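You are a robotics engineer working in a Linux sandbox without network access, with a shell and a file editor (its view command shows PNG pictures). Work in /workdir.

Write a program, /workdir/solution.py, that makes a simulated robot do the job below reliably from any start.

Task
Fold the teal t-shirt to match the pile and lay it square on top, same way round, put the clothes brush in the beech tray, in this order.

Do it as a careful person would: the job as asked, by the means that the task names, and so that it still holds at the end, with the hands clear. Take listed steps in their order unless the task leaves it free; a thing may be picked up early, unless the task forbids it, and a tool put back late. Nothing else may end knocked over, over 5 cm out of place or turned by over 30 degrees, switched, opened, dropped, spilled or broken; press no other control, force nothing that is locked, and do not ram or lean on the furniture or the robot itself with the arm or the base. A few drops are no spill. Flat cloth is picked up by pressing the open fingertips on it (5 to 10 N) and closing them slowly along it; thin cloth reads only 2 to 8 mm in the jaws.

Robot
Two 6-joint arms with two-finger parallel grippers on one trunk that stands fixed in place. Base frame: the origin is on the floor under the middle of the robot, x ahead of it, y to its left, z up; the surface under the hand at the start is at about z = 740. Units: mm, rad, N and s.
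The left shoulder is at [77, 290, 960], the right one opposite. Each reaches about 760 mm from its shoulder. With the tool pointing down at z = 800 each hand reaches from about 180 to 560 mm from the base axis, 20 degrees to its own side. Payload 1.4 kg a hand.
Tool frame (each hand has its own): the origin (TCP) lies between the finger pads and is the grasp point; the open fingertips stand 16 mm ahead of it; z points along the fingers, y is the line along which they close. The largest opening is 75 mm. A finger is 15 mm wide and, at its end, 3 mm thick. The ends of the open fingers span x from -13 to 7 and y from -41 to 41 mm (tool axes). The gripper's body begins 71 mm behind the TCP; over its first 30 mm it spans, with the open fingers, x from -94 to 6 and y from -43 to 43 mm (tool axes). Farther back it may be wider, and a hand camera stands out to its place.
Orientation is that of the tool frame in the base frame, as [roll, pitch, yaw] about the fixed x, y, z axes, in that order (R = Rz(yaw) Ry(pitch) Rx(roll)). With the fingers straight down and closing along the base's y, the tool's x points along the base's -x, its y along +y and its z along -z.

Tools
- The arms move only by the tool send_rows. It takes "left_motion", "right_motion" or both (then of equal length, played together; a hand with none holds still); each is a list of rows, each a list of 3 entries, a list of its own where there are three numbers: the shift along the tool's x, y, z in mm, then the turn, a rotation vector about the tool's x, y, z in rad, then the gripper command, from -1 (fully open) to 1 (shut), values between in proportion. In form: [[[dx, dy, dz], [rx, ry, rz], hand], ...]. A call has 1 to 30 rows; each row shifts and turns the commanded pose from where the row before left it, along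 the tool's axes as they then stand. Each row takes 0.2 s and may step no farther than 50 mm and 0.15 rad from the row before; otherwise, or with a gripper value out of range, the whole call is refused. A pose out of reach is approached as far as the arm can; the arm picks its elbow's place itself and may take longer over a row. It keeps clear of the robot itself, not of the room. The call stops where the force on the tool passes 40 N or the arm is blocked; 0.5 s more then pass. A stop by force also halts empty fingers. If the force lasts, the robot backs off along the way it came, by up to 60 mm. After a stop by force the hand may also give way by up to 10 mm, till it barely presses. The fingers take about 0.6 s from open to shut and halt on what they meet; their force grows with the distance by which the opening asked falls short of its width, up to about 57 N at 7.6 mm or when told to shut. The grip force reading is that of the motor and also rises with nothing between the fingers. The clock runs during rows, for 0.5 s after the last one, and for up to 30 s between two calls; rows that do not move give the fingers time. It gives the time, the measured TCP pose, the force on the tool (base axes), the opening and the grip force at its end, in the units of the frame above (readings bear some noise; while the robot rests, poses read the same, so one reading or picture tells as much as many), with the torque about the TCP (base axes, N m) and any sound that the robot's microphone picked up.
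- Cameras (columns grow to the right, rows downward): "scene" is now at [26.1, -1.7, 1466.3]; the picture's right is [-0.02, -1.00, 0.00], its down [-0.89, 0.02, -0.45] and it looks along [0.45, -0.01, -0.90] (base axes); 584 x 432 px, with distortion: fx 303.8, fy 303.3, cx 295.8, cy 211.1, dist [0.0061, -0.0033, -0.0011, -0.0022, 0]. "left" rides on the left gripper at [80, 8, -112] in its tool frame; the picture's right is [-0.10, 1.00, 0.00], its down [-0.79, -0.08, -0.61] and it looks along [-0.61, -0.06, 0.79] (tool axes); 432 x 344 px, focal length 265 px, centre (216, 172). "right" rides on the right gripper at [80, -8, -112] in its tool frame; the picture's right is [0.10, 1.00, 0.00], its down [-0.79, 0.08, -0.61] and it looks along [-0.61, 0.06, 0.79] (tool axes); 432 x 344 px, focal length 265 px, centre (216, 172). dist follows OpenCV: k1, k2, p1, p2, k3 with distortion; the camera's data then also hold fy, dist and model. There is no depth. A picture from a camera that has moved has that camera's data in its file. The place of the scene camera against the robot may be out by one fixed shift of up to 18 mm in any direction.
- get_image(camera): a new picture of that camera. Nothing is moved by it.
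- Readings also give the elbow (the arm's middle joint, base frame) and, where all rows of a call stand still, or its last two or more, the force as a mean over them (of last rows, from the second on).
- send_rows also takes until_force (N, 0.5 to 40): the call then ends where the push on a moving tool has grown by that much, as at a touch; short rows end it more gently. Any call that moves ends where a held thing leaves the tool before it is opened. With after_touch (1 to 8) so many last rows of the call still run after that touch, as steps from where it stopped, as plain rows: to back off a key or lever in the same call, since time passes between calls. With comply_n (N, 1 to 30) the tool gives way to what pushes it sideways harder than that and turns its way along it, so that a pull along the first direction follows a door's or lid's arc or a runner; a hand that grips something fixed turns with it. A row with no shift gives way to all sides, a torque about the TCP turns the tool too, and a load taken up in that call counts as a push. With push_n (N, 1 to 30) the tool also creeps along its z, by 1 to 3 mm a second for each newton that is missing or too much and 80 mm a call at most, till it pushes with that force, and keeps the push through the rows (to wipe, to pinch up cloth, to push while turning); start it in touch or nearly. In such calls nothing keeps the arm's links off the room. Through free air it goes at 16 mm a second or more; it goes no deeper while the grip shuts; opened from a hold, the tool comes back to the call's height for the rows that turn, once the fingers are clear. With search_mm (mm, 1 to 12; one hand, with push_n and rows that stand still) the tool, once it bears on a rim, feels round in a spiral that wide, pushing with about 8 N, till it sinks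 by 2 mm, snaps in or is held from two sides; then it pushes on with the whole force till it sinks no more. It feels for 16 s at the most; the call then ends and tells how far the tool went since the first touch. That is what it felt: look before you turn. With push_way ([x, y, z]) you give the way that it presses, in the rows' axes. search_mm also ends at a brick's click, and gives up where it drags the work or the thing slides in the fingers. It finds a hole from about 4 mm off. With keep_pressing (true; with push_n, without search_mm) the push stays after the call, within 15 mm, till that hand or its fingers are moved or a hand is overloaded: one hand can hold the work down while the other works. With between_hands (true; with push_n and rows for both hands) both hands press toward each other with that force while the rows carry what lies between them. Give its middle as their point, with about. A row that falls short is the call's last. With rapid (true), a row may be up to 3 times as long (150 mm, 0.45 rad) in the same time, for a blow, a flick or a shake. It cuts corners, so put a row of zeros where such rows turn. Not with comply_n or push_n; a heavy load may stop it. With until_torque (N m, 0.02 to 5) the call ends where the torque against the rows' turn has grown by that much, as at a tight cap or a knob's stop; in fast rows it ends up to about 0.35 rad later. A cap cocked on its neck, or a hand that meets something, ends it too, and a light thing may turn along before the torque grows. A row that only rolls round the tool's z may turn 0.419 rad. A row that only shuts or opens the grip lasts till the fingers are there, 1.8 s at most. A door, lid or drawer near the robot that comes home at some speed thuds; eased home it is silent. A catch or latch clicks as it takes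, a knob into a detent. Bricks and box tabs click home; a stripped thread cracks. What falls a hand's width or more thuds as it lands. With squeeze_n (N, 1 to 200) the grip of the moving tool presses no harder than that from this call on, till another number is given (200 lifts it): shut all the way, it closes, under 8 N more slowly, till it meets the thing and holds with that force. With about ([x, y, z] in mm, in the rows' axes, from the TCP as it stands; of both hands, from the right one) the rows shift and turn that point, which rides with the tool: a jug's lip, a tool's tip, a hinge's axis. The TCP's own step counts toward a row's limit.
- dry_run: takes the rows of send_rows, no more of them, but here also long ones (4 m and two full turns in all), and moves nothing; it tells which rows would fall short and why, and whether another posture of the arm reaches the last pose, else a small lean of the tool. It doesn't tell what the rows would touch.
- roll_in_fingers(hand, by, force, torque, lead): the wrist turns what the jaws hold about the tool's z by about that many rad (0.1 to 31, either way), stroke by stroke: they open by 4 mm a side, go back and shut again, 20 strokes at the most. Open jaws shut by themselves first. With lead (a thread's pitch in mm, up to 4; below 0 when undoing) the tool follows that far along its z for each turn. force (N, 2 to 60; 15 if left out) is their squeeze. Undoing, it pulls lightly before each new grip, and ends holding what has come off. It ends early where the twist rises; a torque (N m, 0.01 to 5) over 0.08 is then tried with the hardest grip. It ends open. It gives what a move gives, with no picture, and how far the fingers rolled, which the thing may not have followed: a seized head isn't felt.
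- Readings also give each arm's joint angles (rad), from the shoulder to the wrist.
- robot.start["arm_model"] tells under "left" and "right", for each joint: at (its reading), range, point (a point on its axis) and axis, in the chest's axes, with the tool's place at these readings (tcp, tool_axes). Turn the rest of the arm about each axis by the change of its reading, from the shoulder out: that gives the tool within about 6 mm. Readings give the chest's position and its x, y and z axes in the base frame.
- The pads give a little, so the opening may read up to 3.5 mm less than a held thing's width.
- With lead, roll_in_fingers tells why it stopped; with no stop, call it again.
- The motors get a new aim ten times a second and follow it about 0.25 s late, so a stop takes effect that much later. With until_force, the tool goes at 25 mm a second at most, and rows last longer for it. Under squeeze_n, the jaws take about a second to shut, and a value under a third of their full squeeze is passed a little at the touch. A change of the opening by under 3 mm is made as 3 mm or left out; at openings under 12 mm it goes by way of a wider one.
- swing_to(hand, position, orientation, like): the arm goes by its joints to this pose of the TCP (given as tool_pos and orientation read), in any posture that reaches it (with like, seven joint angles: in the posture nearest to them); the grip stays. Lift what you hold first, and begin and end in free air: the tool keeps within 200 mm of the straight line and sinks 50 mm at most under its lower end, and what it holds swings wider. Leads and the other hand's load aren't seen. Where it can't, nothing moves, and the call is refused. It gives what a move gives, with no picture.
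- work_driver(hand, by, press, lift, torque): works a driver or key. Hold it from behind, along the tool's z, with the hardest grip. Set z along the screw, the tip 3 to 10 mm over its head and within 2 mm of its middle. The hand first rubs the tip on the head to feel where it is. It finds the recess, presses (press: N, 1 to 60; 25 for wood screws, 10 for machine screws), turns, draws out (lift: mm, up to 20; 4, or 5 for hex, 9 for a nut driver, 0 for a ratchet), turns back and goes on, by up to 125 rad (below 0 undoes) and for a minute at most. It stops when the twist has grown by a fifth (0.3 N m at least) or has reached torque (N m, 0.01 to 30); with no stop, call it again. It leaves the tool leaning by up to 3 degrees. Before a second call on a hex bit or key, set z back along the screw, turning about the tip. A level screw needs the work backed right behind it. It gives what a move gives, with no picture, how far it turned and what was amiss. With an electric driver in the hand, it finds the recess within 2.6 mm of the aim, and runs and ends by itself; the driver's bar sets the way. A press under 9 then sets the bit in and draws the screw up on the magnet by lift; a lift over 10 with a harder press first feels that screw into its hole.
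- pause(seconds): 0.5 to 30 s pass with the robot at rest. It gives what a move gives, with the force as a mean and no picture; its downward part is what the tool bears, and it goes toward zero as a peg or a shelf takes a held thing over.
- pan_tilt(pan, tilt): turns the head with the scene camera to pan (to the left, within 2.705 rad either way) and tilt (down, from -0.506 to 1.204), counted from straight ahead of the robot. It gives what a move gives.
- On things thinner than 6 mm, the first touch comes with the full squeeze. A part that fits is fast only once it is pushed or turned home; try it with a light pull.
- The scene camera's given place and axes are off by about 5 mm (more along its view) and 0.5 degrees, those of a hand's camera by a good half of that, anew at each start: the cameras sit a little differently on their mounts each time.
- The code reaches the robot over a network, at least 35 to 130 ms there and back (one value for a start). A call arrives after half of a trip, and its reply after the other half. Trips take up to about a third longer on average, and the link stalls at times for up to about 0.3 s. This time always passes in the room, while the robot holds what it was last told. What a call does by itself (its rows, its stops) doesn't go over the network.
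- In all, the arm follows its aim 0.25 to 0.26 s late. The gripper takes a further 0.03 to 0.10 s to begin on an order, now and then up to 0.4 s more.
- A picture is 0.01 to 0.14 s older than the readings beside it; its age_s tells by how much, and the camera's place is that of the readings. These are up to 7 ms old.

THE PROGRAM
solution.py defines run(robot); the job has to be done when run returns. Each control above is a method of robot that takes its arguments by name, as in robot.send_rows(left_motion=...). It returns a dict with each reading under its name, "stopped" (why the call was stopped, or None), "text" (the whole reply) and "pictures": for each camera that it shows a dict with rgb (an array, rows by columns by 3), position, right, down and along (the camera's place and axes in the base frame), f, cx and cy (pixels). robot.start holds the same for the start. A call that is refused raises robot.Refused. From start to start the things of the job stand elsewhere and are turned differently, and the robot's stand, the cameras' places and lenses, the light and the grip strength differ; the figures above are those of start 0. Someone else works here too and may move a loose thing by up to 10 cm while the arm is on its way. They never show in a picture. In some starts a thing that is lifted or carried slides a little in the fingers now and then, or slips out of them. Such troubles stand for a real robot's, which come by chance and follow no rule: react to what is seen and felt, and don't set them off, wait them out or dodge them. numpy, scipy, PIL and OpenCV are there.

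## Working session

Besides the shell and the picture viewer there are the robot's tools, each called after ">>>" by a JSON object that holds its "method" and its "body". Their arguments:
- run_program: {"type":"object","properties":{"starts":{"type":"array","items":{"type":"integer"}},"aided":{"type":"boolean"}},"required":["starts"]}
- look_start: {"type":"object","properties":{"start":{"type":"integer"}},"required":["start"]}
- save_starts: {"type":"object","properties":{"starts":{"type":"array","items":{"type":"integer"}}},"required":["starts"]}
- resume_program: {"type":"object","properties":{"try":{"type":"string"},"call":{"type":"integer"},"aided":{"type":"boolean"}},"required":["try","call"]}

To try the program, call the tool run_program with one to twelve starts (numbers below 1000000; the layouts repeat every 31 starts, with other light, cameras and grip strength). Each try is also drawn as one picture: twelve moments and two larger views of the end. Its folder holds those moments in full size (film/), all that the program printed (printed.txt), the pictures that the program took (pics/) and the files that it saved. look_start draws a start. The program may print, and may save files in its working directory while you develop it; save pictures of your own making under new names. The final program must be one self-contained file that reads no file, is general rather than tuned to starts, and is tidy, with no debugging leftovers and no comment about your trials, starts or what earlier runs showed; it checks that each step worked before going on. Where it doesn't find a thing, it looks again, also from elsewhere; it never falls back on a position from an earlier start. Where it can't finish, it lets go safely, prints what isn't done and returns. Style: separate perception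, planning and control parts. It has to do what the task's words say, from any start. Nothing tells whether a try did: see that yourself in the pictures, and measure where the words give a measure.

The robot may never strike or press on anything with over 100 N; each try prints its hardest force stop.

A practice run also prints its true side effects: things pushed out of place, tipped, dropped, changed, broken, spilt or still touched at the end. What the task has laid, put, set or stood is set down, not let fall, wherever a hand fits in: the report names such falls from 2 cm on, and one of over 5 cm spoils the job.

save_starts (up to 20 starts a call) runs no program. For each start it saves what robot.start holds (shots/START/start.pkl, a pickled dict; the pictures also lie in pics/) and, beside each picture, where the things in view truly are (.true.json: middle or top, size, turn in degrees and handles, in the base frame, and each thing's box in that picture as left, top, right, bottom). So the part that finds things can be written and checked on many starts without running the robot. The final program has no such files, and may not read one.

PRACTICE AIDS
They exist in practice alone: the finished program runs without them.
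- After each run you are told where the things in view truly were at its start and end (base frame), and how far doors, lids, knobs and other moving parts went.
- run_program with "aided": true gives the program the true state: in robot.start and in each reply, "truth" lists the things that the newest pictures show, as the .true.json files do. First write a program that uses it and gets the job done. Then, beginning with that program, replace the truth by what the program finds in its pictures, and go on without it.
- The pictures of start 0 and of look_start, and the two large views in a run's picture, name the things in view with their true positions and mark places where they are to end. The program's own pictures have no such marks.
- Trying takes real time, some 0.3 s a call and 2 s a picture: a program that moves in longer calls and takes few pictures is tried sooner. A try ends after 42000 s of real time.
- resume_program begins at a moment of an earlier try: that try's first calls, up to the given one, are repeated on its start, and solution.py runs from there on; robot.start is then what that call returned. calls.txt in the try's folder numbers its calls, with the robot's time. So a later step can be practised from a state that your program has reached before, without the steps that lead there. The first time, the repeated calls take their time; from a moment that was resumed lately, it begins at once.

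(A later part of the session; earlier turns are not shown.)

```bash
cd /workdir && cat src/c_kin.py src/d_plan.py
```

```text
# ---------------------------------------------------------------------------------------------
# Planning: the arms' geometry
# ---------------------------------------------------------------------------------------------

FINGERTIP = np.array([-3.0, 0.0, 16.0])
WRIST = np.array([-44.0, 0.0, -166.3])
UPPER_ARM, FOREARM, WRIST_LINK, SHOULDER_Z = 264.0, 252.2, 74.0, 960.0
JOINT_GIVE = np.array([1.0, 1.0, 0.6, 5.0, 4.6, 4.6]) / 80e3  # rad per N mm
JOINT_LAG = np.array([3.5, 12.0, 7.0, 5.0]) / 1000  # rad by which friction holds the first four joints back
JOINT_SAG = np.array([0.0, 3.0, -3.0, 2.0]) / 1000
# Spheres round a hand, in tool axes (x, y, z, radius): camera, body, wrist.
HAND_HULL = np.array([[90, 0, -125, 24], [0, 40, -77, 7], [0, -40, -77, 7], [-92, 41, -78, 8], [-92, -41, -78, 8],
                      [-72, 0, -92, 24], [35, 0, -115, 16], [-44, 0, -125, 36], [-44, 0, -178, 40]], float)


def arm_base(hand):
    return np.array([60.0, 300.0 * SIDE[hand]])


def tool_axes(yaw=0.0, lean=0.0, toward=None):
    """Fingers down, closing square to the heading yaw, their tips leaning toward a heading (yaw if left out)."""
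    upright = turn(UP * math.radians(yaw)) @ np.diag([-1.0, 1.0, -1.0])
    hinge = at(way((yaw if toward is None else toward) - 90), 0)
    return turn(hinge * math.radians(lean)) @ upright


class Arm:
    """An arm's posture for a given place of its fingertips and given tool axes (joint angles in rad)."""

    def __init__(self, hand, tip, axes):
        self.tip, self.axes = tip, axes
        self.tcp = tip - axes @ FINGERTIP
        self.wrist = self.tcp + axes @ WRIST
        self.base = at(arm_base(hand), SHOULDER_Z)
        ahead = at(unit((self.wrist - self.base)[:2]), 0)
        self.hinge = np.array([-ahead[1], ahead[0], 0.0])
        pitch = math.atan2(axes[:, 2] @ ahead, axes[2, 2]) % (2 * math.pi)
        self.cuff = self.wrist - WRIST_LINK * (ahead * math.sin(pitch) + UP * math.cos(pitch))
        self.shoulder = self.base + 20.0 * ahead
        span = self.cuff - self.shoulder
        self.stretch = norm(span)
        bend = math.acos(min(1, max(-1, (self.stretch ** 2 - UPPER_ARM ** 2 - FOREARM ** 2) / (2 * UPPER_ARM * FOREARM))))
        self.lift = math.atan2(span @ ahead, span[2]) - math.atan2(FOREARM * math.sin(bend), UPPER_ARM + FOREARM * math.cos(bend))
        self.bend = bend + 0.24
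        self.nod = pitch - self.lift - self.bend
        self.sway = math.asin(min(1, max(-1, axes[:, 2] @ self.hinge)))
        unrolled = ahead * math.cos(pitch) - UP * math.sin(pitch)
        self.roll = math.atan2(-unrolled @ axes[:, 1], unrolled @ axes[:, 0])
        self.elbow = self.shoulder + UPPER_ARM * (ahead * math.sin(self.lift) + UP * math.cos(self.lift))
        self.wrist_motor = self.wrist - 66.0 * unrolled
        self.hull = self.tcp + HAND_HULL[:, :3] @ axes.T
        self.main_joints = np.array([math.atan2(ahead[1], ahead[0]), self.lift, self.bend, self.nod])

    def strain(self, floor=TABLE_Z):
        """By how much each joint limit, and the room to the floor and to the robot's plate, is overstepped."""
        joints = [(self.stretch - 510) / 150, self.lift - 2.0, self.bend - 2.85, abs(self.nod) - 1.48,
                  abs(self.sway) - 1.3, abs(self.roll) - 2.0]
        outside = (self.hull - PLATE_CORNER)[:, ::2]
        to_plate = np.linalg.norm(np.maximum(outside, 0), axis=1) + np.minimum(outside.max(1), 0)
        radii = HAND_HULL[:, 3]
        return np.maximum(np.concatenate([joints, (floor + 5 + radii - self.hull[:, 2]) / 120, (radii + 22 - to_plate) / 120]), 0)

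    def spheres(self):
        links = [self.shoulder + t * (self.elbow - self.shoulder) for t in (0, 0.25, 0.5, 0.75)]
        links += [self.elbow + t * (self.cuff - self.elbow) for t in (0, 0.25, 0.5, 0.75, 1)]
        fingers = [self.tcp, self.tcp + self.axes @ np.array([-16.0, 0.0, -32.0])]
        radii = [52, 52, 52, 52, 66, 34, 34, 34, 53, 37, 16, 30]
        return np.vstack([self.hull, links, self.wrist_motor, fingers]), np.concatenate([HAND_HULL[:, 3], radii])

    def gaps_to(self, other):
        (a, radii_a), (b, radii_b) = self.spheres(), other.spheres()
        return (np.linalg.norm(a[:, None] - b, axis=2) - radii_b).min(1) - radii_a

    def jacobian(self):
        """For each joint, the shift and the turn of the fingertips that it makes per rad."""
        pivots = np.array([self.base, self.shoulder, self.elbow, self.cuff, self.wrist, self.wrist])
        hinges = np.array([UP, self.hinge, self.hinge, self.hinge, unit(np.cross(self.hinge, self.wrist - self.cuff)), self.axes[:, 2]])
        return np.hstack([np.cross(hinges, self.tip - pivots), hinges])

    def flaws(self):
        """The shifts and turns of the fingertips that come from unread flaws of likely size: in the joints and in the arm's seat."""
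        joints = self.jacobian()
        offsets = np.radians([1.2, 3, 3, 3.5, 2, 3.5])
        gains = 0.025 * np.array([*(self.main_joints - (0, 0.8, 1.6, 0.7)), self.sway, self.roll])
        sags = joints[:, 2] * (0, 0.7e-4, 1e-4, 1.5e-4, 0, 0)
        seat = np.block([[8 * np.eye(3), np.zeros((3, 3))], [0.008 * np.cross(np.eye(3), self.tip - self.base), 0.008 * np.eye(3)]])
        return np.vstack([offsets[:, None] * joints, gains[:, None] * joints, (sags[:, None] * joints)[1:4], seat[:5]])

    def changed(self, shift_and_turn):
        return self.tip + shift_and_turn[:3], turn(shift_and_turn[3:]) @ self.axes

    def nudged(self, angles):
        """The pose that results when the first joints are turned on by small angles."""
        return self.changed(angles @ self.jacobian()[:len(angles)])

    def braced(self, force):
        """The pose to ask for so that the soft joints hold this one against a force on the fingertips."""
        return self.nudged(-JOINT_GIVE * (self.jacobian()[:, :3] @ force))


def settle(tips, wishes, free=None, floor=TABLE_Z, other=None, level=False):
    """The tool axes nearest to the wished ones that the arms can take up, and the strain that is left.

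    Turning about the direction free costs less. other is the posture of an arm that holds still.
    With level, a hand's two fingertips stay at the same height.
    """
    hands = list(tips)
    tips = {h: at(tips[h], max(tips[h][2], floor)) for h in hands}
    weight = np.eye(3) if free is None else np.eye(3) - 0.6 * np.outer(free, free)

    def strains(turns):
        arms = [Arm(h, tips[h], turn(r) @ wishes[h]) for h, r in zip(hands, turns.reshape(-1, 3))]
        parts = [arm.strain(floor) for arm in arms]
        parts += [[level * arm.axes[2, 1]] for arm in arms]
        arms += [other] if other else []
        if len(arms) == 2:
            parts.append(np.maximum(25 - arms[0].gaps_to(arms[1]), 0) / 200)
        return np.concatenate(parts)

    def costs(turns):
        return np.concatenate([(turns.reshape(-1, 3) @ weight).ravel(), 15 * strains(turns)])

    def lean_out(h):
        hinge = at(way(heading(tips[h][:2] - arm_base(h)) - 90), 0)
        return min((hinge * a for a in np.arange(-0.4, 1.9, 0.1)),
                   key=lambda r: math.hypot(norm(r), 15 * norm(Arm(h, tips[h], turn(r) @ wishes[h]).strain(floor))))

    turns = np.zeros(3 * len(hands))
    if np.abs(strains(turns)).max() > 0.01:
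        first = np.concatenate([lean_out(h) for h in hands])
        turns = first + least_squares(lambda r: costs(first + r), turns, bounds=(-0.7, 0.7), x_scale=0.1, max_nfev=40, ftol=1e-3).x
    return {h: turn(r) @ wishes[h] for h, r in zip(hands, turns.reshape(-1, 3))}, np.abs(strains(turns)).max()


@dataclass
class Stop:
    """A point on the hands' way: fingertip places, wished tool axes and openings, each by hand.

    What is left out stays as it was. The way there is made in steps of at most pace mm, in rows rows at least.
    loads are the forces (N) that the fingertips are to bear there.
    """
    tips: dict
    axes: dict = field(default_factory=dict)
    opening: float = None
    pace: float = 30.0
    rows: int = 1
    free: np.ndarray = None
    floor: float = TABLE_Z
    loads: dict = field(default_factory=dict)


# ---------------------------------------------------------------------------------------------
# Planning: the job
#
# The shirt is pinched at the hem and the shoulder on its left fold line, hung up, and laid down with
# a sweep out and back that leaves both sides folded under: a strip. The pile is slid up to the strip's
# hem. The strip is lifted by its middle and drawn onto the pile, which folds its lower half under.
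# Then the pile is slid back to its place.
# ---------------------------------------------------------------------------------------------

STRIP_SIZE = (460.0, 216.0)
STRIP_Z = TABLE_Z + 15  # height of its rounded edges
STRIP_HEADING = 77.0
STRIP_ENDS = {"left": (244.0, 92.0), "right": (-206.0, 92.0)}  # where the pinches end, in the strip's axes
STRIP_SPARE = {"left": 2.0, "right": -12.0}  # a little narrower at the hem, which is to lie hidden
PINCH_OPENING = 38.0
HEM_GAP = 16.0  # between the strip and the pile
PILE_DRAG = 2.4  # N
PILE_GYRATION = 105.0  # the radius at which friction resists the pile's turning
JAW_SKEW = 4.0  # between the line of the two open fingertips and the tool's y
SKIM_Z = TABLE_Z + 5  # the height of the fingertips as they push the pile
EASY_REACH = 620.0  # from an arm's base to where it pinches well
BRUSH_GRIP = 12.0  # height of the fingertips over the foot of the brush
LOW_CARRY, HIGH_CARRY = 15.0, 40.0  # heights of its foot over the table
HANDOVER = Box(np.array([400.0, 0.0]), 0.0, BRUSH.size)


def level_axes(places, wishes, z=CLOTH_Z):
    """Tool axes near the wished ones with which each hand's two fingertips meet the table together."""
    hinge = next(iter(wishes.values()))[:, 1]
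    return settle({h: at(places[h], z) for h in places}, wishes, hinge, level=True)[0]


def plan_strip(tray, clutter):
    """Where the strip is to lie: clear of other things, and with room for the pile at its hem."""
    def cost(strip):
        berth = pile_berth(strip)
        crowding = max(22 - strip.distance(clutter).min(initial=99), 0) + max(30 - tray.distance(berth.corners()).min(), 0)
        return norm(strip.point(-strip.size[0] / 2, 0) - (382, -47)) + 3 * crowding

    hems = [np.array([x, y]) for x in np.arange(352.0, 383, 5) for y in np.arange(-97.0, -46, 5)]
    return min((Box(hem + way(STRIP_HEADING) * STRIP_SIZE[0] / 2, STRIP_HEADING, STRIP_SIZE) for hem in hems), key=cost)


def pile_berth(strip):
    """The pile in line with a strip, its collar end toward the strip's hem."""
    return Box(strip.point(-(strip.size[0] + PILE.size[0]) / 2 - HEM_GAP, 0), strip.heading, PILE.size)


def berth_miss(pile, berth):
    """How far the pile's collar end and its heading are off its berth, as a share of what does no harm."""
    shift = pile.point(pile.size[0] / 2, 0) - berth.point(berth.size[0] / 2, 0)
    return max(np.abs([*berth.axes() @ shift, wrap(pile.heading - berth.heading)]) / (28, 16, 8))


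def plan_brush_rest(strip, pile, clutter):
    """A free place left of the strip where the brush can wait."""
    def cost(rest):
        crowding = max(50 - rest.distance(clutter).min(initial=99), 0) + max(70 - strip.distance(rest.corners()).min(), 0)
        return norm(rest.middle - (290, 530)) + 6 * crowding

    nearest = max(pile.corners()[:, 0].min() + 5, 235)
    places = [np.array([x, y]) for x in nearest + np.arange(0, 200, 10) for y in np.arange(470.0, 620, 10)]
    return min((Box(place, 80.0, BRUSH.size) for place in places), key=cost)


def fold_line_pinch(shirt, hand, deeper=0.0):
    """Where and with which tool axes a hand pinches the left fold line: the right at the hem, the left at the shoulder."""
    corner, distance, inset = {"right": (142, 88, 18), "left": (70, -191, 9)}[hand]
    edge, inward = edge_point(shirt, corner, distance)
    place = {hand: edge + (inset + deeper) * way(inward)}
    return place, level_axes(place, {hand: tool_axes(0)})


def plan_draw(shirt):
    """Where the hands press on the left sleeve and hem corner, and how they slide, to bring the shoulder within reach; None if it is."""
    shoulder = fold_line_pinch(shirt, "left")[0]["left"]
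    excess = norm(shoulder - arm_base("left")) - EASY_REACH
    if excess < 30:
        return None
    places = {"left": shirt[np.argmax(shirt @ way(70))] + 55 * way(-108), "right": shirt[np.argmax(shirt @ way(142))] + 58 * way(-58)}
    axes = level_axes(places, {"left": tool_axes(-18), "right": tool_axes(45, 25)})
    return places, axes, min(1.1 * excess, 100) * unit(places["left"] - shoulder)


def sight_stops(shirt, hand):
    """Stops from which a hand's camera sees the shirt's edge in many postures; the last is over the hand's first pinch."""
    side, middle = SIDE[hand], shirt.mean(0)

    def toward(corner, inset, distance, yaw=0.0, lean=0.0):
        place = shirt[np.argmax(shirt @ way(corner * side))]
        place = at(place + inset * unit(middle - place), CLOTH_Z)
        reach = heading(place[:2] - arm_base(hand))
        axes = wish = tool_axes(reach + yaw, lean, reach)
        tip = place + distance * UP
        for _ in range(4):
            axes = settle({hand: tip}, {hand: wish})[0][hand]
            tip = np.maximum((tip + place - distance * axes[:, 2] + 0.28 * (distance - 160) * axes[:, 0]) / 2, (270, -np.inf, 0))
        return Stop({hand: tip}, {hand: axes}, PINCH_OPENING, pace=45)

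    place, axes = fold_line_pinch(shirt, hand)
    return [toward(90, 70, 200, 75), toward(90, 40, 90), toward(90, 70, 200, -75), toward(140, 40, 120), toward(90, 230, 260),
            toward(-90, 60, 170, lean=20), Stop({hand: at(place[hand], 803)}, axes, pace=45)]


def wrap_course(held, strip):
    """The way of the hands from the two pinches on the fold line to the laid strip, in parts; then the way that lets go."""
    along, across = way(strip.heading), way(strip.heading - 90)
    ends = {h: strip.point(*STRIP_ENDS[h]) for h in HANDS}
    first = (held["left"] + held["right"])[:2] / 2
    hang = (ends["left"] + ends["right"]) / 2 + 65 * across
    between = hang + (45, -85)

    def carried(middle, angle, span, z, left, right):
        return Stop({h: at(middle + SIDE[h] * way(angle) * span / 2, z) for h in HANDS}, {"left": left, "right": right})

    def swept(out, z, lean, spare=1.0, **more):
        tips = {h: at(ends[h] + (out + spare * STRIP_SPARE[h]) * across, z + spare * STRIP_SPARE[h]) for h in HANDS}
        axes = {h: tool_axes(strip.heading - 2 - 5 * SIDE[h], lean, strip.heading - 92) for h in HANDS}
        return Stop(tips, axes, free=at(along, 0), **more)

    lift = [Stop({"left": at(held["left"], 800)}, pace=20),
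            carried(0.7 * first + 0.3 * between, 15, 360, 840, tool_axes(15, 15, 0), tool_axes(25, 30, 60)),
            carried(0.2 * first + 0.8 * between, 42, 405, 940, tool_axes(40, 20, 0), tool_axes(45, 20, 30)),
            carried((between + hang) / 2, 62, 438, 1060, tool_axes(58, 35, 0), tool_axes(72, 30, 0)),
            swept(72, 1140, 45, 0.5), swept(12, 1150, 45, 0.5, pace=15)]
    out = [swept(37, 1110, 42, 0.7, pace=15), swept(187, 1011, 35, pace=22), swept(273, 925, 35, pace=22)]
    back = [swept(136, 855, 30, 0.5, pace=20), swept(25, 772, 20, 0, pace=20), swept(0, 752, 20, 0, pace=10)]
    let_go = [swept(-3, 758, 20, 0, opening=30, rows=3), swept(-15, 780, 10, 0, pace=10), swept(-5, 830, 0, 0)]
    return [lift, out, back], let_go


def middle_pinches(strip, outline, deeper=0.0):
    """Where and with which tool axes the hands pinch the two edges of the strip, on the line of its last fold."""
    station = strip.size[0] / 2 - 240
    right, left = strip_edges(outline, strip, station)
    places = {"left": strip.point(station, left - 15 - deeper), "right": strip.point(station, right + 15 + deeper)}
    return places, level_axes(places, {"left": tool_axes(strip.heading - 90, 10), "right": tool_axes(strip.heading - 75, 10)}, 745)


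def flip_course(held, axes, strip, pile):
    """The way that draws the strip, held at its middle, in an arch onto the pile; then the way that lets go."""
    first, last = (held["left"] + held["right"])[:2] / 2, pile.point(-105, -7)
    span = norm((held["left"] - held["right"])[:2]) + 4
    top = PILE_TOP - TABLE_Z

    def stop(share, height, wider=0.0, pace=49.0, **more):
        turned = share * wrap(pile.heading - strip.heading)
        left = way(strip.heading + 90 + turned)
        tips = {h: at(first + share * (last - first) + SIDE[h] * left * (span + wider) / 2, TABLE_Z + height) for h in HANDS}
        return Stop(tips, {h: turn(UP * math.radians(turned)) @ axes[h] for h in HANDS}, pace=pace, free=at(left, 0), **more)

    keys = np.array([(0.01, 25), (0.2, 100), (0.5, 140), (0.72, 152), (0.9, 118), (1.0, top + 22)])
    run = np.concatenate([[0], np.cumsum(np.linalg.norm(np.diff(keys, axis=0) * (norm(last - first), 1), axis=1))])
    arch = PchipInterpolator(run, keys)(np.linspace(0, run[-1], int(run[-1] / 20) + 2)[1:])
    let_go = [stop(1, top + 24, opening=32, rows=3, floor=PILE_TOP), stop(1.012, top + 55, 20, 10), stop(0.96, top + 95, 40, 30)]
    return [[stop(*keys[0], pace=10)], [stop(*point) for point in arch]], let_go


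def arc(pile, distance, turned):
    """The pile after it has slid to its left by a distance (below zero: to its right) while turning evenly."""
    chord = distance * np.sinc(turned / 360)
    return pile.at(pile.middle + chord * way(pile.heading + 90 + turned / 2), pile.heading + turned)


def plan_arcs(pile, distance, miss):
    """One or two arcs, each a distance and a turn, after which a function of the pile's place gives the least miss."""
    def misfit(guess):
        end = pile
        for turned in guess[1:]:
            end = arc(end, guess[0], turned)
        bends = np.abs(guess[1:]) / (abs(guess[0]) + 1)
        backward = max(10 - guess[0] * np.sign(distance), 0)
        return np.concatenate([miss(end), bends / 0.35, np.maximum(bends - 0.33, 0) / 0.01, [backward]])

    fits = [least_squares(misfit, [distance / count] + [0.0] * count) for count in (1, 2)]
    length, *turns = min(fits, key=lambda fit: fit.cost + 0.3 * len(fit.x)).x
    return [(length, turned) for turned in turns]


def can_straddle(pile, home, berth):
    """Whether the right hand fits behind the pile's rear right corner, clear of the robot and of the wall."""
    no_room_to_push = pile.middle[1] > berth.middle[1] - 60
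    return no_room_to_push or pile.corners()[2, 0] > 235 and pile.middle[1] > max(home.middle[1] + 25, -290)


def plan_fetch(pile, berth, tray):
    """The arcs that take the pile to where both hands reach it."""
    def miss(end):
        corners = end.corners()
        return [max(255 - corners[2, 0], 0) / 6, max(280 - end.middle[0], 0) / 15, max(25 - tray.distance(corners).min(), 0) / 4,
                (end.middle[1] - berth.middle[1] + 42) / 2, (end.heading - 38) / 8]

    return plan_arcs(pile, max(berth.middle[1] - 42 - pile.middle[1], 30), miss)


def plan_return(pile, home):
    return plan_arcs(pile, pile.local(home.middle)[1], lambda end: [*(end.middle - home.middle) / (6, 3), wrap(end.heading - home.heading) / 3])


def in_groups(stops, size=5):
    count = math.ceil(len(stops) / size)
    return [stops[len(stops) * i // count:len(stops) * (i + 1) // count] for i in range(count)]


def push_course(pile, arcs, topped):
    """Groups of stops with which the open right hand pushes the pile by its side along arcs; then the way off it."""
    side = np.sign(arcs[0][0])
    lean, drag = (18, 1.3 * PILE_DRAG) if topped else (10, PILE_DRAG)
    first_lean = -14 if side > 0 else lean  # at the table's end the wrist keeps away from the wall
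    start = pile.middle

    def stop(pile, ahead, gap, height=0.0, force=0.0, pace=30.0):
        push = pile.heading + 90 * side
        tilt = min(lean, first_lean + 16 * (gap < 20) + norm(pile.middle - start) / 5)
        tip = at(pile.point(ahead, -side * (pile.size[1] / 2 + 14 + gap)), SKIM_Z + height)
        return Stop({"right": tip}, {"right": tool_axes(wrap(push + 180 + JAW_SKEW), tilt, push)}, FULL_OPENING, pace,
                    floor=SKIM_Z, loads={"right": -force * at(way(push), 0)})

    groups = []
    for distance, turned in arcs:
        ahead = float(np.clip(PILE_GYRATION ** 2 * math.radians(turned) / distance, -58, 58))
        if not groups:
            groups.append([stop(pile, ahead, 36, 115, pace=48), stop(pile, ahead, 36, 35), stop(pile, ahead, 30, 6, pace=8)])
        groups.append([stop(pile, ahead, 12, pace=14), stop(pile, ahead, 3, pace=10), stop(pile, ahead, 0, force=drag, pace=8)])
        steps = math.ceil(abs(distance) / 12)
        groups += in_groups([stop(arc(pile, t * distance, t * turned), ahead, 0, force=drag) for t in np.arange(1, steps + 1) / steps])
        pile = arc(pile, distance, turned)
        groups.append([stop(pile, ahead, 2, pace=10), stop(pile, ahead, 14, pace=12)])
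    return groups, [stop(pile, ahead, 19, 20, pace=15), stop(pile, ahead, 40, 115, pace=40)]


def two_hand_course(stop, poses, gap, force):
    """Groups of stops with which both hands close in on the pile and take it through poses; then the way off it."""
    first, last = poses[0], poses[-1]
    groups = [[stop(first, gap, 105, pace=48), stop(first, gap, 34), stop(first, gap, 14, pace=8), stop(first, 0.7 * gap, 10, pace=8)],
              [stop(first, 3, pace=8), stop(first, 0, force=force / 2, pace=6)]]
    groups += in_groups([stop(pose, 0, force=force) for pose in poses[1:]])
    return groups, [stop(last, 2, 5, pace=8), stop(last, 0.5 * gap, 20, pace=10), stop(last, gap, 45, pace=20), stop(last, gap, 115, pace=35)]


def shares(pile, goal):
    steps = math.ceil(math.hypot(norm(goal.middle - pile.middle), 2.4 * wrap(goal.heading - pile.heading)) / 12)
    return np.linspace(0, 1, steps + 2)


def berth_course(pile, berth):
    """The open fingers of the two hands straddle opposite corners of the pile and guide it to its berth."""
    half = np.array(pile.size) / 2
    opening = 56.0

    def pose(share):
        askew = (1 - share) * wrap(pile.heading - berth.heading)
        ahead, left = (1 - share) * berth.local(pile.middle)
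        return berth.at(berth.point(min(ahead, half[0] - half @ np.abs(way(askew)) + 12 * (1 - share)), left), berth.heading + askew)

    def stop(pile, gap, height=0.0, force=0.0, pace=30.0):
        diagonal = pile.heading + 45
        skew = {"left": 0.0, "right": np.clip(min((275 - pile.corners()[2, 0]) / 1.5, 100 - diagonal), 0, 22)}  # clear of the robot
        axes = {h: tool_axes(diagonal - 180 + skew[h], lean) for h, lean in zip(HANDS, (32, -10))}
        outward = {h: gap * way(diagonal) + 7 * way(diagonal + skew[h]) - opening / 2 * way(diagonal - skew[h]) for h in HANDS}
        tips = {h: at(pile.point(*SIDE[h] * half) + SIDE[h] * outward[h], SKIM_Z - 2.5 * SIDE[h] + height) - 3 * axes[h][:, 0] for h in HANDS}
        return Stop(tips, axes, opening, pace, floor=SKIM_Z, free=axes["left"][:, 1], loads={h: SIDE[h] * force * at(way(diagonal), 0) for h in HANDS})

    return two_hand_course(stop, [pile] + [pose(share) for share in shares(pile, berth)[1:]], 24.0, 4.0)


def twist_course(pile, goal, tray):
    """The shut fingers of the two hands push on opposite sides of the pile, near its ends, and turn it clockwise."""
    contact = np.array([80.0, pile.size[1] / 2])

    def pose(share):
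        return pile.at(pile.middle + min(2.5 * share, 1) * (goal.middle - pile.middle), pile.heading + share * wrap(goal.heading - pile.heading))

    def stop(pile, gap, height=0.0, force=0.0, pace=30.0):
        outward = at(way(pile.heading + 90), 0)
        axes = {"left": tool_axes(-86, 38), "right": tool_axes(-65, 12, pile.heading + 90)}
        girth = {h: np.abs(outward @ axes[h]) @ [7.5, 3, 0] for h in HANDS}
        tips = {h: at(pile.point(*SIDE[h] * contact), SKIM_Z - 1.5 - 3 * SIDE[h] + height) + SIDE[h] * outward * (gap + girth[h]) - 3 * axes[h][:, 0] for h in HANDS}
        return Stop(tips, axes, 0, pace, floor=SKIM_Z, free=outward, loads={h: SIDE[h] * force * outward for h in HANDS})

    gap = float(np.clip(tray.distance(pile.point(*-contact)) - 22, 16, 24))
    return two_hand_course(stop, [pose(share) for share in shares(pile, goal)], gap, 1.1 * PILE_DRAG)


def brush_stop(hand, brush, z, pitch=0.0, pace=25.0):
    """The stop at which a hand holds the brush across its width, raised by as much as a lean makes its ends hang lower."""
    wish = tool_axes(brush.heading, pitch)
    hinge = at(way(heading(brush.middle - arm_base(hand)) - 90), 0)
    axes = settle({hand: at(brush.middle, z)}, {hand: wish}, hinge)[0]
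    droop = np.abs(brush.axes() @ (axes[hand] @ wish.T)[2, :2]) @ brush.size / 2
    return Stop({hand: at(brush.middle, z + droop)}, axes, pace=pace, free=hinge)


def roll_for(hand, brush):
    return wrap(brush.heading - heading(brush.middle - arm_base(hand)))


def handier(hand, brush, z, pitch=0.0):
    """The brush, headed whichever way round a hand holds it more easily."""
    ways = [brush.at(brush.middle, wrap(brush.heading + turned)) for turned in (0, 180)]
    return min((b for b in ways if abs(roll_for(hand, b)) < 105), key=lambda b: brush_stop(hand, b, z, pitch).tips[hand][2] + abs(roll_for(hand, b)) / 20)


def carry_course(hand, brush, goal, z, pitch, pile, hurdles):
    """The way that takes the held brush to above a goal: round the pile, and low until it nears the points in hurdles.

    z is the height of the fingertips while the brush stands on the table.
    """
    corners = [brush.middle, goal.middle]
    if pile.distance(np.linspace(*corners, 20)).min() < 90:
        corners.insert(1, pile.point(pile.size[0] / 2 + 90, pile.size[1] / 2 + 100))
    places = np.vstack([brush.middle] + [np.linspace(a, b, int(norm(b - a) / 22) + 2)[1:] for a, b in zip(corners, corners[1:])])
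    course, clearance = [], LOW_CARRY
    for place, roll in zip(places, np.linspace(roll_for(hand, brush), roll_for(hand, goal), len(places))):
        if np.linalg.norm(hurdles - place, axis=1).min(initial=np.inf) < 115:
            clearance = HIGH_CARRY
        course.append(brush_stop(hand, brush.at(place, heading(place - arm_base(hand)) + roll), z + clearance, pitch, 25 if course else 10))
    return course
```

```bash
cd /workdir && cat src/e_ctl.py src/f_job.py
```

```text
# ---------------------------------------------------------------------------------------------
# Control: moving the arms
# ---------------------------------------------------------------------------------------------

SQUEEZE = 50.0  # N
TOUCH = 20.0  # N: more than the joints' friction makes of the force reading


class Hands:
    """Plays ways on the robot. aim is each hand's last goal as a true pose; told and sent are poses as they are read."""

    def __init__(self, robot):
        self.robot = robot
        self.reply = robot.start
        self.calibration = {h: Calibration(h) for h in HANDS}
        self.told = {h: self.reading(h) for h in HANDS}
        self.aim, self.sent = dict(self.told), dict(self.told)
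        self.drag = {h: np.zeros(4) for h in HANDS}
        self.jaws = {h: 0.0 if self.grip_force(h) > 5 else min(self.opening(h), FULL_OPENING) for h in HANDS}

    def reading(self, hand):
        axes = Rotation.from_euler("xyz", self.reply[hand + "_orientation"]).as_matrix()
        return np.array(self.reply[hand + "_tool_pos"], float) + axes @ FINGERTIP, axes

    def pose(self, hand):
        return self.calibration[hand].true_pose(*self.reading(hand))

    def tip(self, hand):
        return self.pose(hand)[0]

    def opening(self, hand):
        return self.reply[hand + "_opening"]

    def grip_force(self, hand):
        return self.reply[hand + "_grasp_force"]

    def move(self, *stops):
        """Takes the hands through the stops."""
        hands = [h for h in HANDS if any(h in stop.tips for stop in stops)]
        course = [{h: (*self.told[h], self.jaws[h]) for h in hands}]
        for stop in stops:
            course += self.leg(course[-1], stop)
        course, setbacks = course[1:], 0
        while course:
            size = math.ceil(len(course) / math.ceil(len(course) / 30))
            part, course = course[:size], course[size:]
            if not self.send(part):
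                setbacks += 1
                course = self.rejoin(part, course, setbacks)

    def leg(self, start, stop):
        """The poses, row by row, that lead from start to a stop."""
        other = next((Arm(h, *self.aim[h]) for h in HANDS if h not in stop.tips), None)
        wishes = {h: stop.axes.get(h, self.aim[h][1]) for h in stop.tips}
        axes = settle(stop.tips, wishes, stop.free, stop.floor, other)[0]
        self.aim.update({h: (np.array(stop.tips[h], float), axes[h]) for h in axes})

        def eased(poses):
            tips = {h: poses[h][0] for h in stop.tips}
            axes = settle(tips, {h: poses[h][1] for h in tips}, stop.free, stop.floor - 10, other)[0]
            return {h: (tips[h], axes[h]) for h in tips}

        end = dict(start)
        for h, pose in eased({h: self.calibration[h].read_pose(*self.aim[h]) for h in axes}).items():
            end[h] = (*Arm(h, *pose).braced(stop.loads.get(h, np.zeros(3))), start[h][2] if stop.opening is None else stop.opening)
        poses = [start]
        for pose in self.between(start, end, min(stop.pace, 41), stop.rows):
            if not stop.loads and min(pose[h][0][2] for h in stop.tips) > stop.floor + 8:
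                pose.update({h: (*better, pose[h][2]) for h, better in eased(pose).items()})
            poses += self.between(poses[-1], pose, 42, 1, 0.13)
        return poses[1:]

    @staticmethod
    def between(start, end, pace, rows, turn_pace=0.12):
        turns = {h: rotvec_of(start[h][1].T @ end[h][1]) for h in start}
        for h in start:
            travel = norm(end[h][0] - start[h][0]) + 17 * norm(turns[h])
            rows = max(rows, math.ceil(travel / pace), math.ceil(norm(turns[h]) / turn_pace))
        return [{h: (start[h][0] + t * (end[h][0] - start[h][0]), start[h][1] @ turn(t * turns[h]),
                     start[h][2] + t * (end[h][2] - start[h][2])) for h in start} for t in np.arange(1, rows + 1) / rows]

    def send(self, poses, **options):
        """One call of rows. Tells whether they were all played in full."""
        motion = {}
        for h in poses[0]:
            rows = []
            for *wanted, self.jaws[h] in (pose[h] for pose in poses):
                (last_tip, last_axes), (tip, axes) = self.sent[h], self.lead(h, *wanted)
                shift = last_axes.T @ (tip - axes @ FINGERTIP - last_tip) + FINGERTIP
                grip = float(np.clip(1 - 2 * self.jaws[h] / FULL_OPENING, -1, 1))
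                rows.append([shift.tolist(), rotvec_of(last_axes.T @ axes).tolist(), grip])
                self.told[h], self.sent[h] = wanted, (tip, axes)
            motion[h + "_motion"] = rows
        self.reply = self.robot.send_rows(squeeze_n=SQUEEZE, **motion, **options)
        short = [h for h in poses[0] if self.reply["stopped"] or h + " hand out of reach" in self.reply["text"]]
        for h in short:
            self.told[h] = self.sent[h] = self.reading(h)
            self.drag[h] = np.zeros(4)
        return not short

    def lead(self, hand, tip, axes):
        """The pose to send for a wanted one: ahead of it by what friction holds the moving joints back."""
        arm = Arm(hand, tip, axes)
        moved = arm.main_joints - Arm(hand, *self.told[hand]).main_joints
        self.drag[hand] = np.clip(self.drag[hand] + np.clip(moved / 0.012, -0.5, 0.5), -1, 1)
        return arm.nudged((JOINT_LAG * self.drag[hand] - JOINT_SAG))

    def rejoin(self, part, rest, setbacks):
        """After a call that fell short: the poses that lead from where the hands are on along their way."""
        here = {h: (*self.told[h], self.jaws[h]) for h in part[0]}
        gaps = [max(norm(here[h][0] - pose[h][0]) for h in here) for pose in part]
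        if setbacks > 3 or min(gaps) > 60 or "blocked" in (self.reply["stopped"] or ""):
            self.aim.update({h: self.pose(h) for h in here})
            raise Trouble("an arm could not follow its way")
        if self.reply["stopped"]:
            rest = part[min(int(np.argmin(gaps)) + 1, len(part) - 1):] + rest
        return self.between(here, rest[0], 30, 1) + rest[1:] if rest else []

    def pinch(self, places, axes, opening, top=TABLE_Z, clear=18.0, press=6.0):
        """Presses the open fingertips on the cloth at the places and closes them along it."""
        places = {h: places[h] + axes[h][:2, 0] * np.clip(30 * axes[h][2, 0], -7, 7) for h in places}

        def over(height, offsets=None):
            return {h: at(places[h] + (offsets[h] if offsets else 0), top + height) for h in places}

        self.move(Stop(over(clear + 45), axes, opening, pace=48), Stop(over(clear), axes, pace=18))
        trim = {h: np.clip(0.6 * (places[h] - self.tip(h)[:2]), -6, 6) for h in places}
        firm, light = ({h: part * press * UP for h in places} for part in (1.0, 0.8))
        self.move(Stop(over(4, trim), axes, pace=6), Stop(over(3, trim), axes, pace=8, loads=light),
                  Stop(over(-1, trim), axes, 15, rows=math.ceil((opening - 15) / 6), loads=firm),
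                  Stop(over(0, trim), axes, 0, loads=firm), Stop(over(3, trim), axes, rows=3, loads=light))

    def slide(self, places, axes, shift, press=5.0):
        """Presses the open fingertips on the cloth at the places and slides it over the table."""
        def over(height, moved=0.0):
            return {h: at(places[h] + moved * shift, TABLE_Z + height) for h in places}

        loads = {h: press * UP for h in places}
        self.move(Stop(over(65), axes, PINCH_OPENING, pace=48), Stop(over(18), axes, pace=18), Stop(over(4), axes, pace=6), Stop(over(2), axes, loads=loads, rows=2),
                  Stop(over(2, 1), axes, pace=8, loads=loads), Stop(over(20, 1), axes, pace=8), Stop(over(70, 1), axes))

    def feel_table(self, stop):
        """The heights at which the fingertips are read when they touch the table under a stop."""
        self.move(replace(stop, tips={h: at(tip, TABLE_Z - 2) for h, tip in stop.tips.items()}, pace=4))
        return {h: self.tip(h)[2] for h in stop.tips}

    def skim(self, groups, way_off):
        """Moves just above the table, group by group, and makes up for the height by which each group ends off.

        The hands feel for the table at the end of the first group. Where one is kept from its way, both go straight up.
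        """
        self.move(*groups[0])
        level = {h: z + 2 - SKIM_Z for h, z in self.feel_table(groups[0][-1]).items()}
        trim = dict(level)
        hindered = max(level.values()) > 13
        for stops in groups[1:]:
            if hindered:
                break
            self.move(*[replace(stop, tips={h: tip + trim[h] * UP for h, tip in stop.tips.items()}) for stop in stops])
            for h, tip in stops[-1].tips.items():
                off = self.tip(h) - tip - level[h] * UP
                trim[h] = float(np.clip(trim[h] - off[2] * (0.7 if off[2] > 0 else 0.3), level[h] - 8, level[h] + 3))
                hindered |= off[2] > 14 or norm(off) > 30
        self.move(*([Stop({h: at(self.tip(h), 860) for h in level}, pace=20)] if hindered else way_off))

    def lower(self, stop):
        """Takes the hands gently down to a stop. Tells whether nothing has held them up."""
        self.move(replace(stop, pace=8))
        return all(self.tip(h)[2] - tip[2] < 12 for h, tip in stop.tips.items())

    def let_go(self, hands, opening, rise=60.0):
        """Opens the fingers where they are and draws them off."""
        self.move(Stop({h: self.aim[h][0] + 3 * UP for h in hands}, opening=opening, rows=3),
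                  Stop({h: self.aim[h][0] + rise * unit(UP - self.aim[h][1][:, 2]) for h in hands}, pace=15))

    def set_down(self):
        """Lowers whatever the hands hold until it is borne, and lets go of it."""
        hands = [h for h in HANDS if self.jaws[h] < self.opening(h) - 0.5 and self.grip_force(h) > 5]
        if hands:
            here = {h: (*self.told[h], self.jaws[h]) for h in hands}
            low = {h: (at(tip, min(tip[2], TABLE_Z + 22)), axes, jaws) for h, (tip, axes, jaws) in here.items()}
            self.send(self.between(here, low, 20, 1), until_force=TOUCH)
            self.aim.update({h: self.pose(h) for h in hands})
            self.let_go(hands, 60)

    def park(self):
        """Takes both hands up and aside, out of the scene camera's view of the table."""
        rest = {h: np.array([330.0, 350 * SIDE[h], 1090.0]) for h in HANDS}
        hands = [h for h in HANDS if norm(self.aim[h][0] - rest[h]) > 1]
        if hands:
            self.move(Stop({h: np.maximum(self.aim[h][0], (270, -np.inf, 880)) for h in hands}, pace=45),
                      Stop({h: rest[h] for h in hands}, {h: tool_axes(10 * SIDE[h], 40) for h in hands}, pace=48))


# ---------------------------------------------------------------------------------------------
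# Control: looking
# ---------------------------------------------------------------------------------------------

class Eyes:
    """Takes the pictures, and looks again, also from elsewhere, for what one of them does not show."""

    def __init__(self, robot, hands):
        self.robot, self.hands = robot, hands
        self.pan, self.fix, self.view = None, None, None

    def picture(self, camera):
        return self.robot.get_image(camera=camera)["pictures"][camera]

    def look(self, pan=0.0):
        """A new view of the whole table, with the hands out of the way."""
        pictures = []
        if pan != self.pan:
            self.robot.pan_tilt(pan=pan, tilt=1.2)
            pictures.append(self.picture("scene"))
        self.hands.park()
        pictures.append(self.picture("scene"))
        if pan != self.pan:
            self.pan, self.fix = pan, aim_scene_camera(pictures)
        self.view = View(Camera(pictures[-1], self.fix))

    def find(self, name, finder, fresh=True):
        """What a finder makes of the table."""
        for pan in ([] if fresh else [None]) + [self.pan or 0.0, 0.3, -0.3]:
            if pan is not None:
                self.look(pan)
            found = finder(self.view)
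            if found is not None:
                return found
        raise Trouble(f"the {name} is not to be seen")

    def sight(self, hand):
        return Sight(self.picture(hand), Arm(hand, *self.hands.reading(hand)), self.hands.opening(hand))

    def close_view(self, hand, place, laden=False):
        """The table round a place, as a hand's camera sees it."""
        return View(self.hands.calibration[hand].camera(self.sight(hand), laden), place - 190, place + 190)

    def calibrate(self, hand, shirt):
        """Shows a hand the shirt from many sides, to learn how far its readings are off. Tells whether that has worked."""
        self.hands.park()
        sights = []
        for stop in sight_stops(shirt, hand):
            self.hands.move(stop)
            sights.append(self.sight(hand))
        return self.hands.calibration[hand].learn(sights, [1] * (len(sights) - 1) + [2], shirt)


# ---------------------------------------------------------------------------------------------
# Control: the job, step by step
# ---------------------------------------------------------------------------------------------

LEAST_CLOTH = 1.0  # the opening under which the fingers are empty
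BOTH_LAYERS = 2.4  # the opening from which they hold the shirt's front and back


class Job:
    def __init__(self, robot):
        self.hands = Hands(robot)
        self.eyes = Eyes(robot, self.hands)
        self.home = self.pile = self.tray = self.clutter = self.site = None
        self.to_do = ["fold the t-shirt and lay it on the pile", "put the clothes brush in the tray"]

    def survey(self):
        """Finds the things, chooses the site for the folding and clears it of the brush."""
        self.home = self.pile = self.eyes.find("pile", find_pile)
        self.tray = self.eyes.find("tray", find_tray, fresh=False)
        brush = self.eyes.find("brush", find_brush, fresh=False)
        clutter = find_clutter(self.eyes.view, brush)
        self.clutter = clutter[self.tray.distance(clutter) > 60]
        self.site = plan_strip(self.tray, self.clutter)
        rest = plan_brush_rest(self.site, self.pile, self.clutter)
        self.calibrate_hands()
        for attempt in range(6):
            brush = self.eyes.find("brush", find_brush, fresh=attempt > 0)
            if norm(brush.middle - rest.middle) < 30:
                return
            self.shift_brush("left", brush, rest)
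        raise Trouble("the brush could not be moved out of the way")

    def calibrate_hands(self):
        for _ in range(3):
            shirt = self.see_shirt(fresh=False)
            agreed = [self.eyes.calibrate(hand, shirt) for hand in ("right", "left")]
            if norm(self.see_shirt().mean(0) - shirt.mean(0)) < 12 and all(agreed):
                return
        raise Trouble("the cameras do not agree on where the t-shirt lies")

    def see_shirt(self, fresh=True):
        return self.eyes.find("t-shirt", lambda view: find_shirt(view, self.pile), fresh)

    def see_strip(self, fresh=True):
        """The outline of the shirt with its sides folded under, and the box along it."""
        outline = self.see_shirt(fresh)
        outline = self.eyes.view.lifted(outline, STRIP_Z)
        return outline, measure_strip(outline, self.site.heading)

    def see_pile(self, goal, shape=PILE, strip=None, fresh=True):
        """Finds the pile on the way from where it was to a goal."""
        guesses = [self.pile.toward(goal, share) for share in (1, 0.65, 0.3, 0)]
        self.pile = self.eyes.find("pile", lambda view: follow_pile(view, guesses, shape, strip), fresh)

    def push_pile(self, arcs, shape=PILE, strip=None):
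        self.hands.skim(*push_course(self.pile, arcs, topped=shape is TOPPED_PILE))
        self.see_pile(reduce(lambda pile, step: arc(pile, *step), arcs, self.pile), shape, strip)

    def take_cloth(self, pinches, opening, thickness=LEAST_CLOTH, **more):
        """Pinches the cloth, again farther in and harder where a hand holds less than a thickness. Gives the tool axes."""
        wanting = None
        for attempt in range(5):
            places, axes = pinches(3.0 * attempt)
            self.hands.pinch({h: places[h] for h in wanting or places}, axes, opening + 4 * attempt, press=6.5 + 0.9 * attempt, **more)
            wanting = [h for h in places if self.hands.opening(h) < (thickness if attempt < 3 else LEAST_CLOTH)]
            if not wanting:
                return axes
            self.hands.let_go(wanting, opening, 30)
        raise Trouble("the cloth could not be pinched")

    def carry_cloth(self, parts, let_go):
        for stops in parts:
            if min(self.hands.opening(h) for h in HANDS) < LEAST_CLOTH / 2:
                raise Trouble("the cloth slipped from the fingers")
            self.hands.move(*stops)
        self.hands.move(*let_go)

    def draw_shirt_near(self):
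        """Slides the shirt toward the robot if its shoulder lies too far off. Gives its outline."""
        shirt = self.see_shirt(fresh=False)
        for _ in range(3):
            draw = plan_draw(shirt)
            if draw is None:
                break
            self.hands.slide(*draw)
            shirt = self.see_shirt()
        return shirt

    def fold_sides(self):
        """Makes the shirt into a strip on the site."""
        hands = self.hands
        shirt = self.draw_shirt_near()
        self.take_cloth(lambda deeper: fold_line_pinch(shirt, "right", deeper), PINCH_OPENING, BOTH_LAYERS)
        hem = hands.aim["right"][0][:2]
        hands.move(Stop({"right": at(hem + (18, -4), 775)}, pace=15),
                   Stop({"right": at(hem + (43, -24), 790)}, {"right": tool_axes(15, 35, 80)}))
        self.take_cloth(lambda deeper: fold_line_pinch(shirt, "left", deeper), PINCH_OPENING)
        self.carry_cloth(*wrap_course({h: hands.aim[h][0] for h in HANDS}, self.site))

    def fetch_pile(self):
        """Slides the pile up to the strip's hem."""
        _, strip = self.see_strip()
        if abs(strip.size[0] - STRIP_SIZE[0]) > 70 or abs(strip.size[1] - STRIP_SIZE[1]) > 70:
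            raise Trouble("the t-shirt's sides are not folded under")
        berth = pile_berth(strip)
        self.see_pile(self.pile, fresh=False)
        self.home = self.pile
        for slack in (1.0, 1.4, 2.2):
            for _ in range(3):
                if not can_straddle(self.pile, self.home, berth):
                    self.push_pile(plan_fetch(self.pile, berth, self.tray), strip=strip)
            self.hands.skim(*berth_course(self.pile, berth.at(berth.point(0, 4), berth.heading + 2.5)))
            self.see_pile(berth, strip=strip)
            if berth_miss(self.pile, berth) < slack:
                return
        raise Trouble("the pile could not be brought up to the t-shirt")

    def fold_onto_pile(self):
        shirt, strip = self.see_strip(fresh=False)
        axes = self.take_cloth(lambda deeper: middle_pinches(strip, shirt, deeper), 42, top=TABLE_Z + 4, clear=26)
        self.carry_cloth(*flip_course({h: self.hands.tip(h) for h in HANDS}, axes, strip, self.pile))
        bare = self.pile
        self.see_pile(bare, TOPPED_PILE)
        if norm(self.pile.middle - bare.middle) < 22 and abs(wrap(self.pile.heading - bare.heading)) < 11:
            self.pile = bare  # it has not moved, and was seen better without the shirt
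        if sum(map(area, self.eyes.view.outlines(self.eyes.view.teal, 2000))) > 2 * math.prod(PILE.size):
            raise Trouble("the t-shirt does not lie on the pile")

    def shirt_is_neat(self):
        """Whether the shirt lies within the outline of the pile."""
        outlines = self.eyes.view.outlines(self.eyes.view.teal, 2000, 12)
        silhouette = TOPPED_PILE.silhouette(self.eyes.view, self.pile.middle, self.pile.heading)
        return all(beyond(outline, silhouette).max() < 25 for outline in outlines)

    def return_pile(self, shape=TOPPED_PILE):
        """Turns the pile back and pushes it to where it stood."""
        home = self.home
        for _ in range(2):
            if wrap(self.pile.heading - home.heading) > 20:
                turned_back = home.at((max(home.middle[0], 305), self.pile.middle[1] - 10), home.heading + 2)
                self.hands.skim(*twist_course(self.pile, turned_back, self.tray))
                self.see_pile(turned_back, shape)
        for _ in range(5):
            if self.pile.local(home.middle)[1] < -20:
                self.push_pile(plan_return(self.pile, home), shape)
        if not self.pile_is_home():
            raise Trouble("the pile could not be put back")

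    def pile_is_home(self):
        return norm(self.pile.middle - self.home.middle) < 45 and abs(wrap(self.pile.heading - self.home.heading)) < 25

    def grasp_brush(self, hand, brush):
        """Takes the brush after a close look. Tells whether the hand holds it."""
        hands, z = self.hands, TABLE_Z + BRUSH_GRIP
        brush = handier(hand, brush, z)
        for _ in range(3):
            axes = brush_stop(hand, brush, z).axes
            hands.move(Stop({hand: at(brush.middle, z) - 70 * axes[hand][:, 2]}, axes, FULL_OPENING, pace=45))
            seen = find_brush(self.eyes.close_view(hand, brush.middle))
            if seen is None:
                return False
            shift, turned = seen.middle - brush.middle, wrap(seen.heading - brush.heading, 180)
            if norm(shift) > 18 or abs(turned) > 15:
                brush = handier(hand, seen, z)
                continue
            brush = brush.at(seen.middle, brush.heading + turned)
            axes = brush_stop(hand, brush, z).axes
            tips = {hand: at(brush.middle, z + 30 * abs(axes[hand][2, 1]))}
            if hands.lower(Stop(tips, axes)):
                hands.move(Stop(tips, axes, 0, rows=2), Stop(tips, axes, rows=3))
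                if self.holds_brush(hand):
                    return True
            hands.let_go([hand], FULL_OPENING)
        return False

    def holds_brush(self, hand):
        return 24 < self.hands.opening(hand) < 55

    def shift_brush(self, hand, brush, goal, into_tray=False):
        """One try at taking the brush and setting it down at a goal. If the tray is gone from there, the brush is put back."""
        hands = self.hands
        if not self.grasp_brush(hand, brush):
            return
        tip, axes = hands.pose(hand)
        origin, z, pitch = brush.at(tip[:2], heading(axes[:2, 1]) - 90), tip[2], -math.degrees(math.asin(axes[2, 0]))
        hurdles = np.vstack([self.clutter, self.tray.rim(50)])

        def carry(start, end):
            for stops in in_groups(carry_course(hand, start, end, z, pitch, self.pile, hurdles), 9):
                if self.holds_brush(hand):
                    hands.move(*stops)
            return self.holds_brush(hand)

        def lay_in_tray():
            tray = follow_tray(self.eyes.close_view(hand, goal.middle, laden=True), self.tray)
            if tray is None:
                return False
            inside = goal.at(tray.middle, goal.heading + wrap(tray.heading - goal.heading, 180) / 2)
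            hands.move(brush_stop(hand, inside, z + HIGH_CARRY - 6, pitch, 10))
            return hands.lower(brush_stop(hand, inside, z + TRAY_FLOOR, pitch))

        goal = handier(hand, goal, z, pitch)
        if carry(origin, goal):
            if not into_tray:
                hands.lower(brush_stop(hand, goal, z, pitch))
            elif not lay_in_tray() and carry(goal, origin):
                hands.lower(brush_stop(hand, origin, z, pitch))
        hands.let_go([hand], BRUSH.size[1] + 14, 70)

    def put_brush_in_tray(self):
        """The left hand brings the brush within the reach of the right one, which lays it in the tray."""
        for attempt in range(9):
            brush = self.eyes.find("brush", find_brush, fresh=attempt > 0)
            self.tray = self.eyes.find("tray", find_tray, fresh=False)
            if self.tray.distance(brush.corners(-8)).max() < 0:
                return
            if brush.middle[1] > 120:
                self.shift_brush("left", brush, HANDOVER)
            else:
                self.shift_brush("right", brush, brush.at(self.tray.middle, self.tray.heading), into_tray=True)
        raise Trouble("the brush does not lie in the tray")

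    def work(self):
        self.survey()
        self.fold_sides()
        self.fetch_pile()
        self.fold_onto_pile()
        self.return_pile()
        self.to_do.pop(0)
        if not self.shirt_is_neat():
            print("The t-shirt lies on the pile, but not quite square.")
        self.put_brush_in_tray()
        self.to_do.pop(0)

    def give_up(self):
        """Lets go, leaves the pile where it stood and takes the hands away."""
        self.hands.set_down()
        self.hands.park()
        if self.home is not None and not self.pile_is_home():
            self.see_pile(self.pile)
            self.return_pile(PILE)


def run(robot):
    job = Job(robot)
    for stage in (job.work, job.give_up, job.hands.park):
        try:
            stage()
            break
        except (Trouble, robot.Refused) as trouble:
            print(f"Stopped: {trouble}.")
    for step in job.to_do:
        print(f"Not done: {step}.")
```

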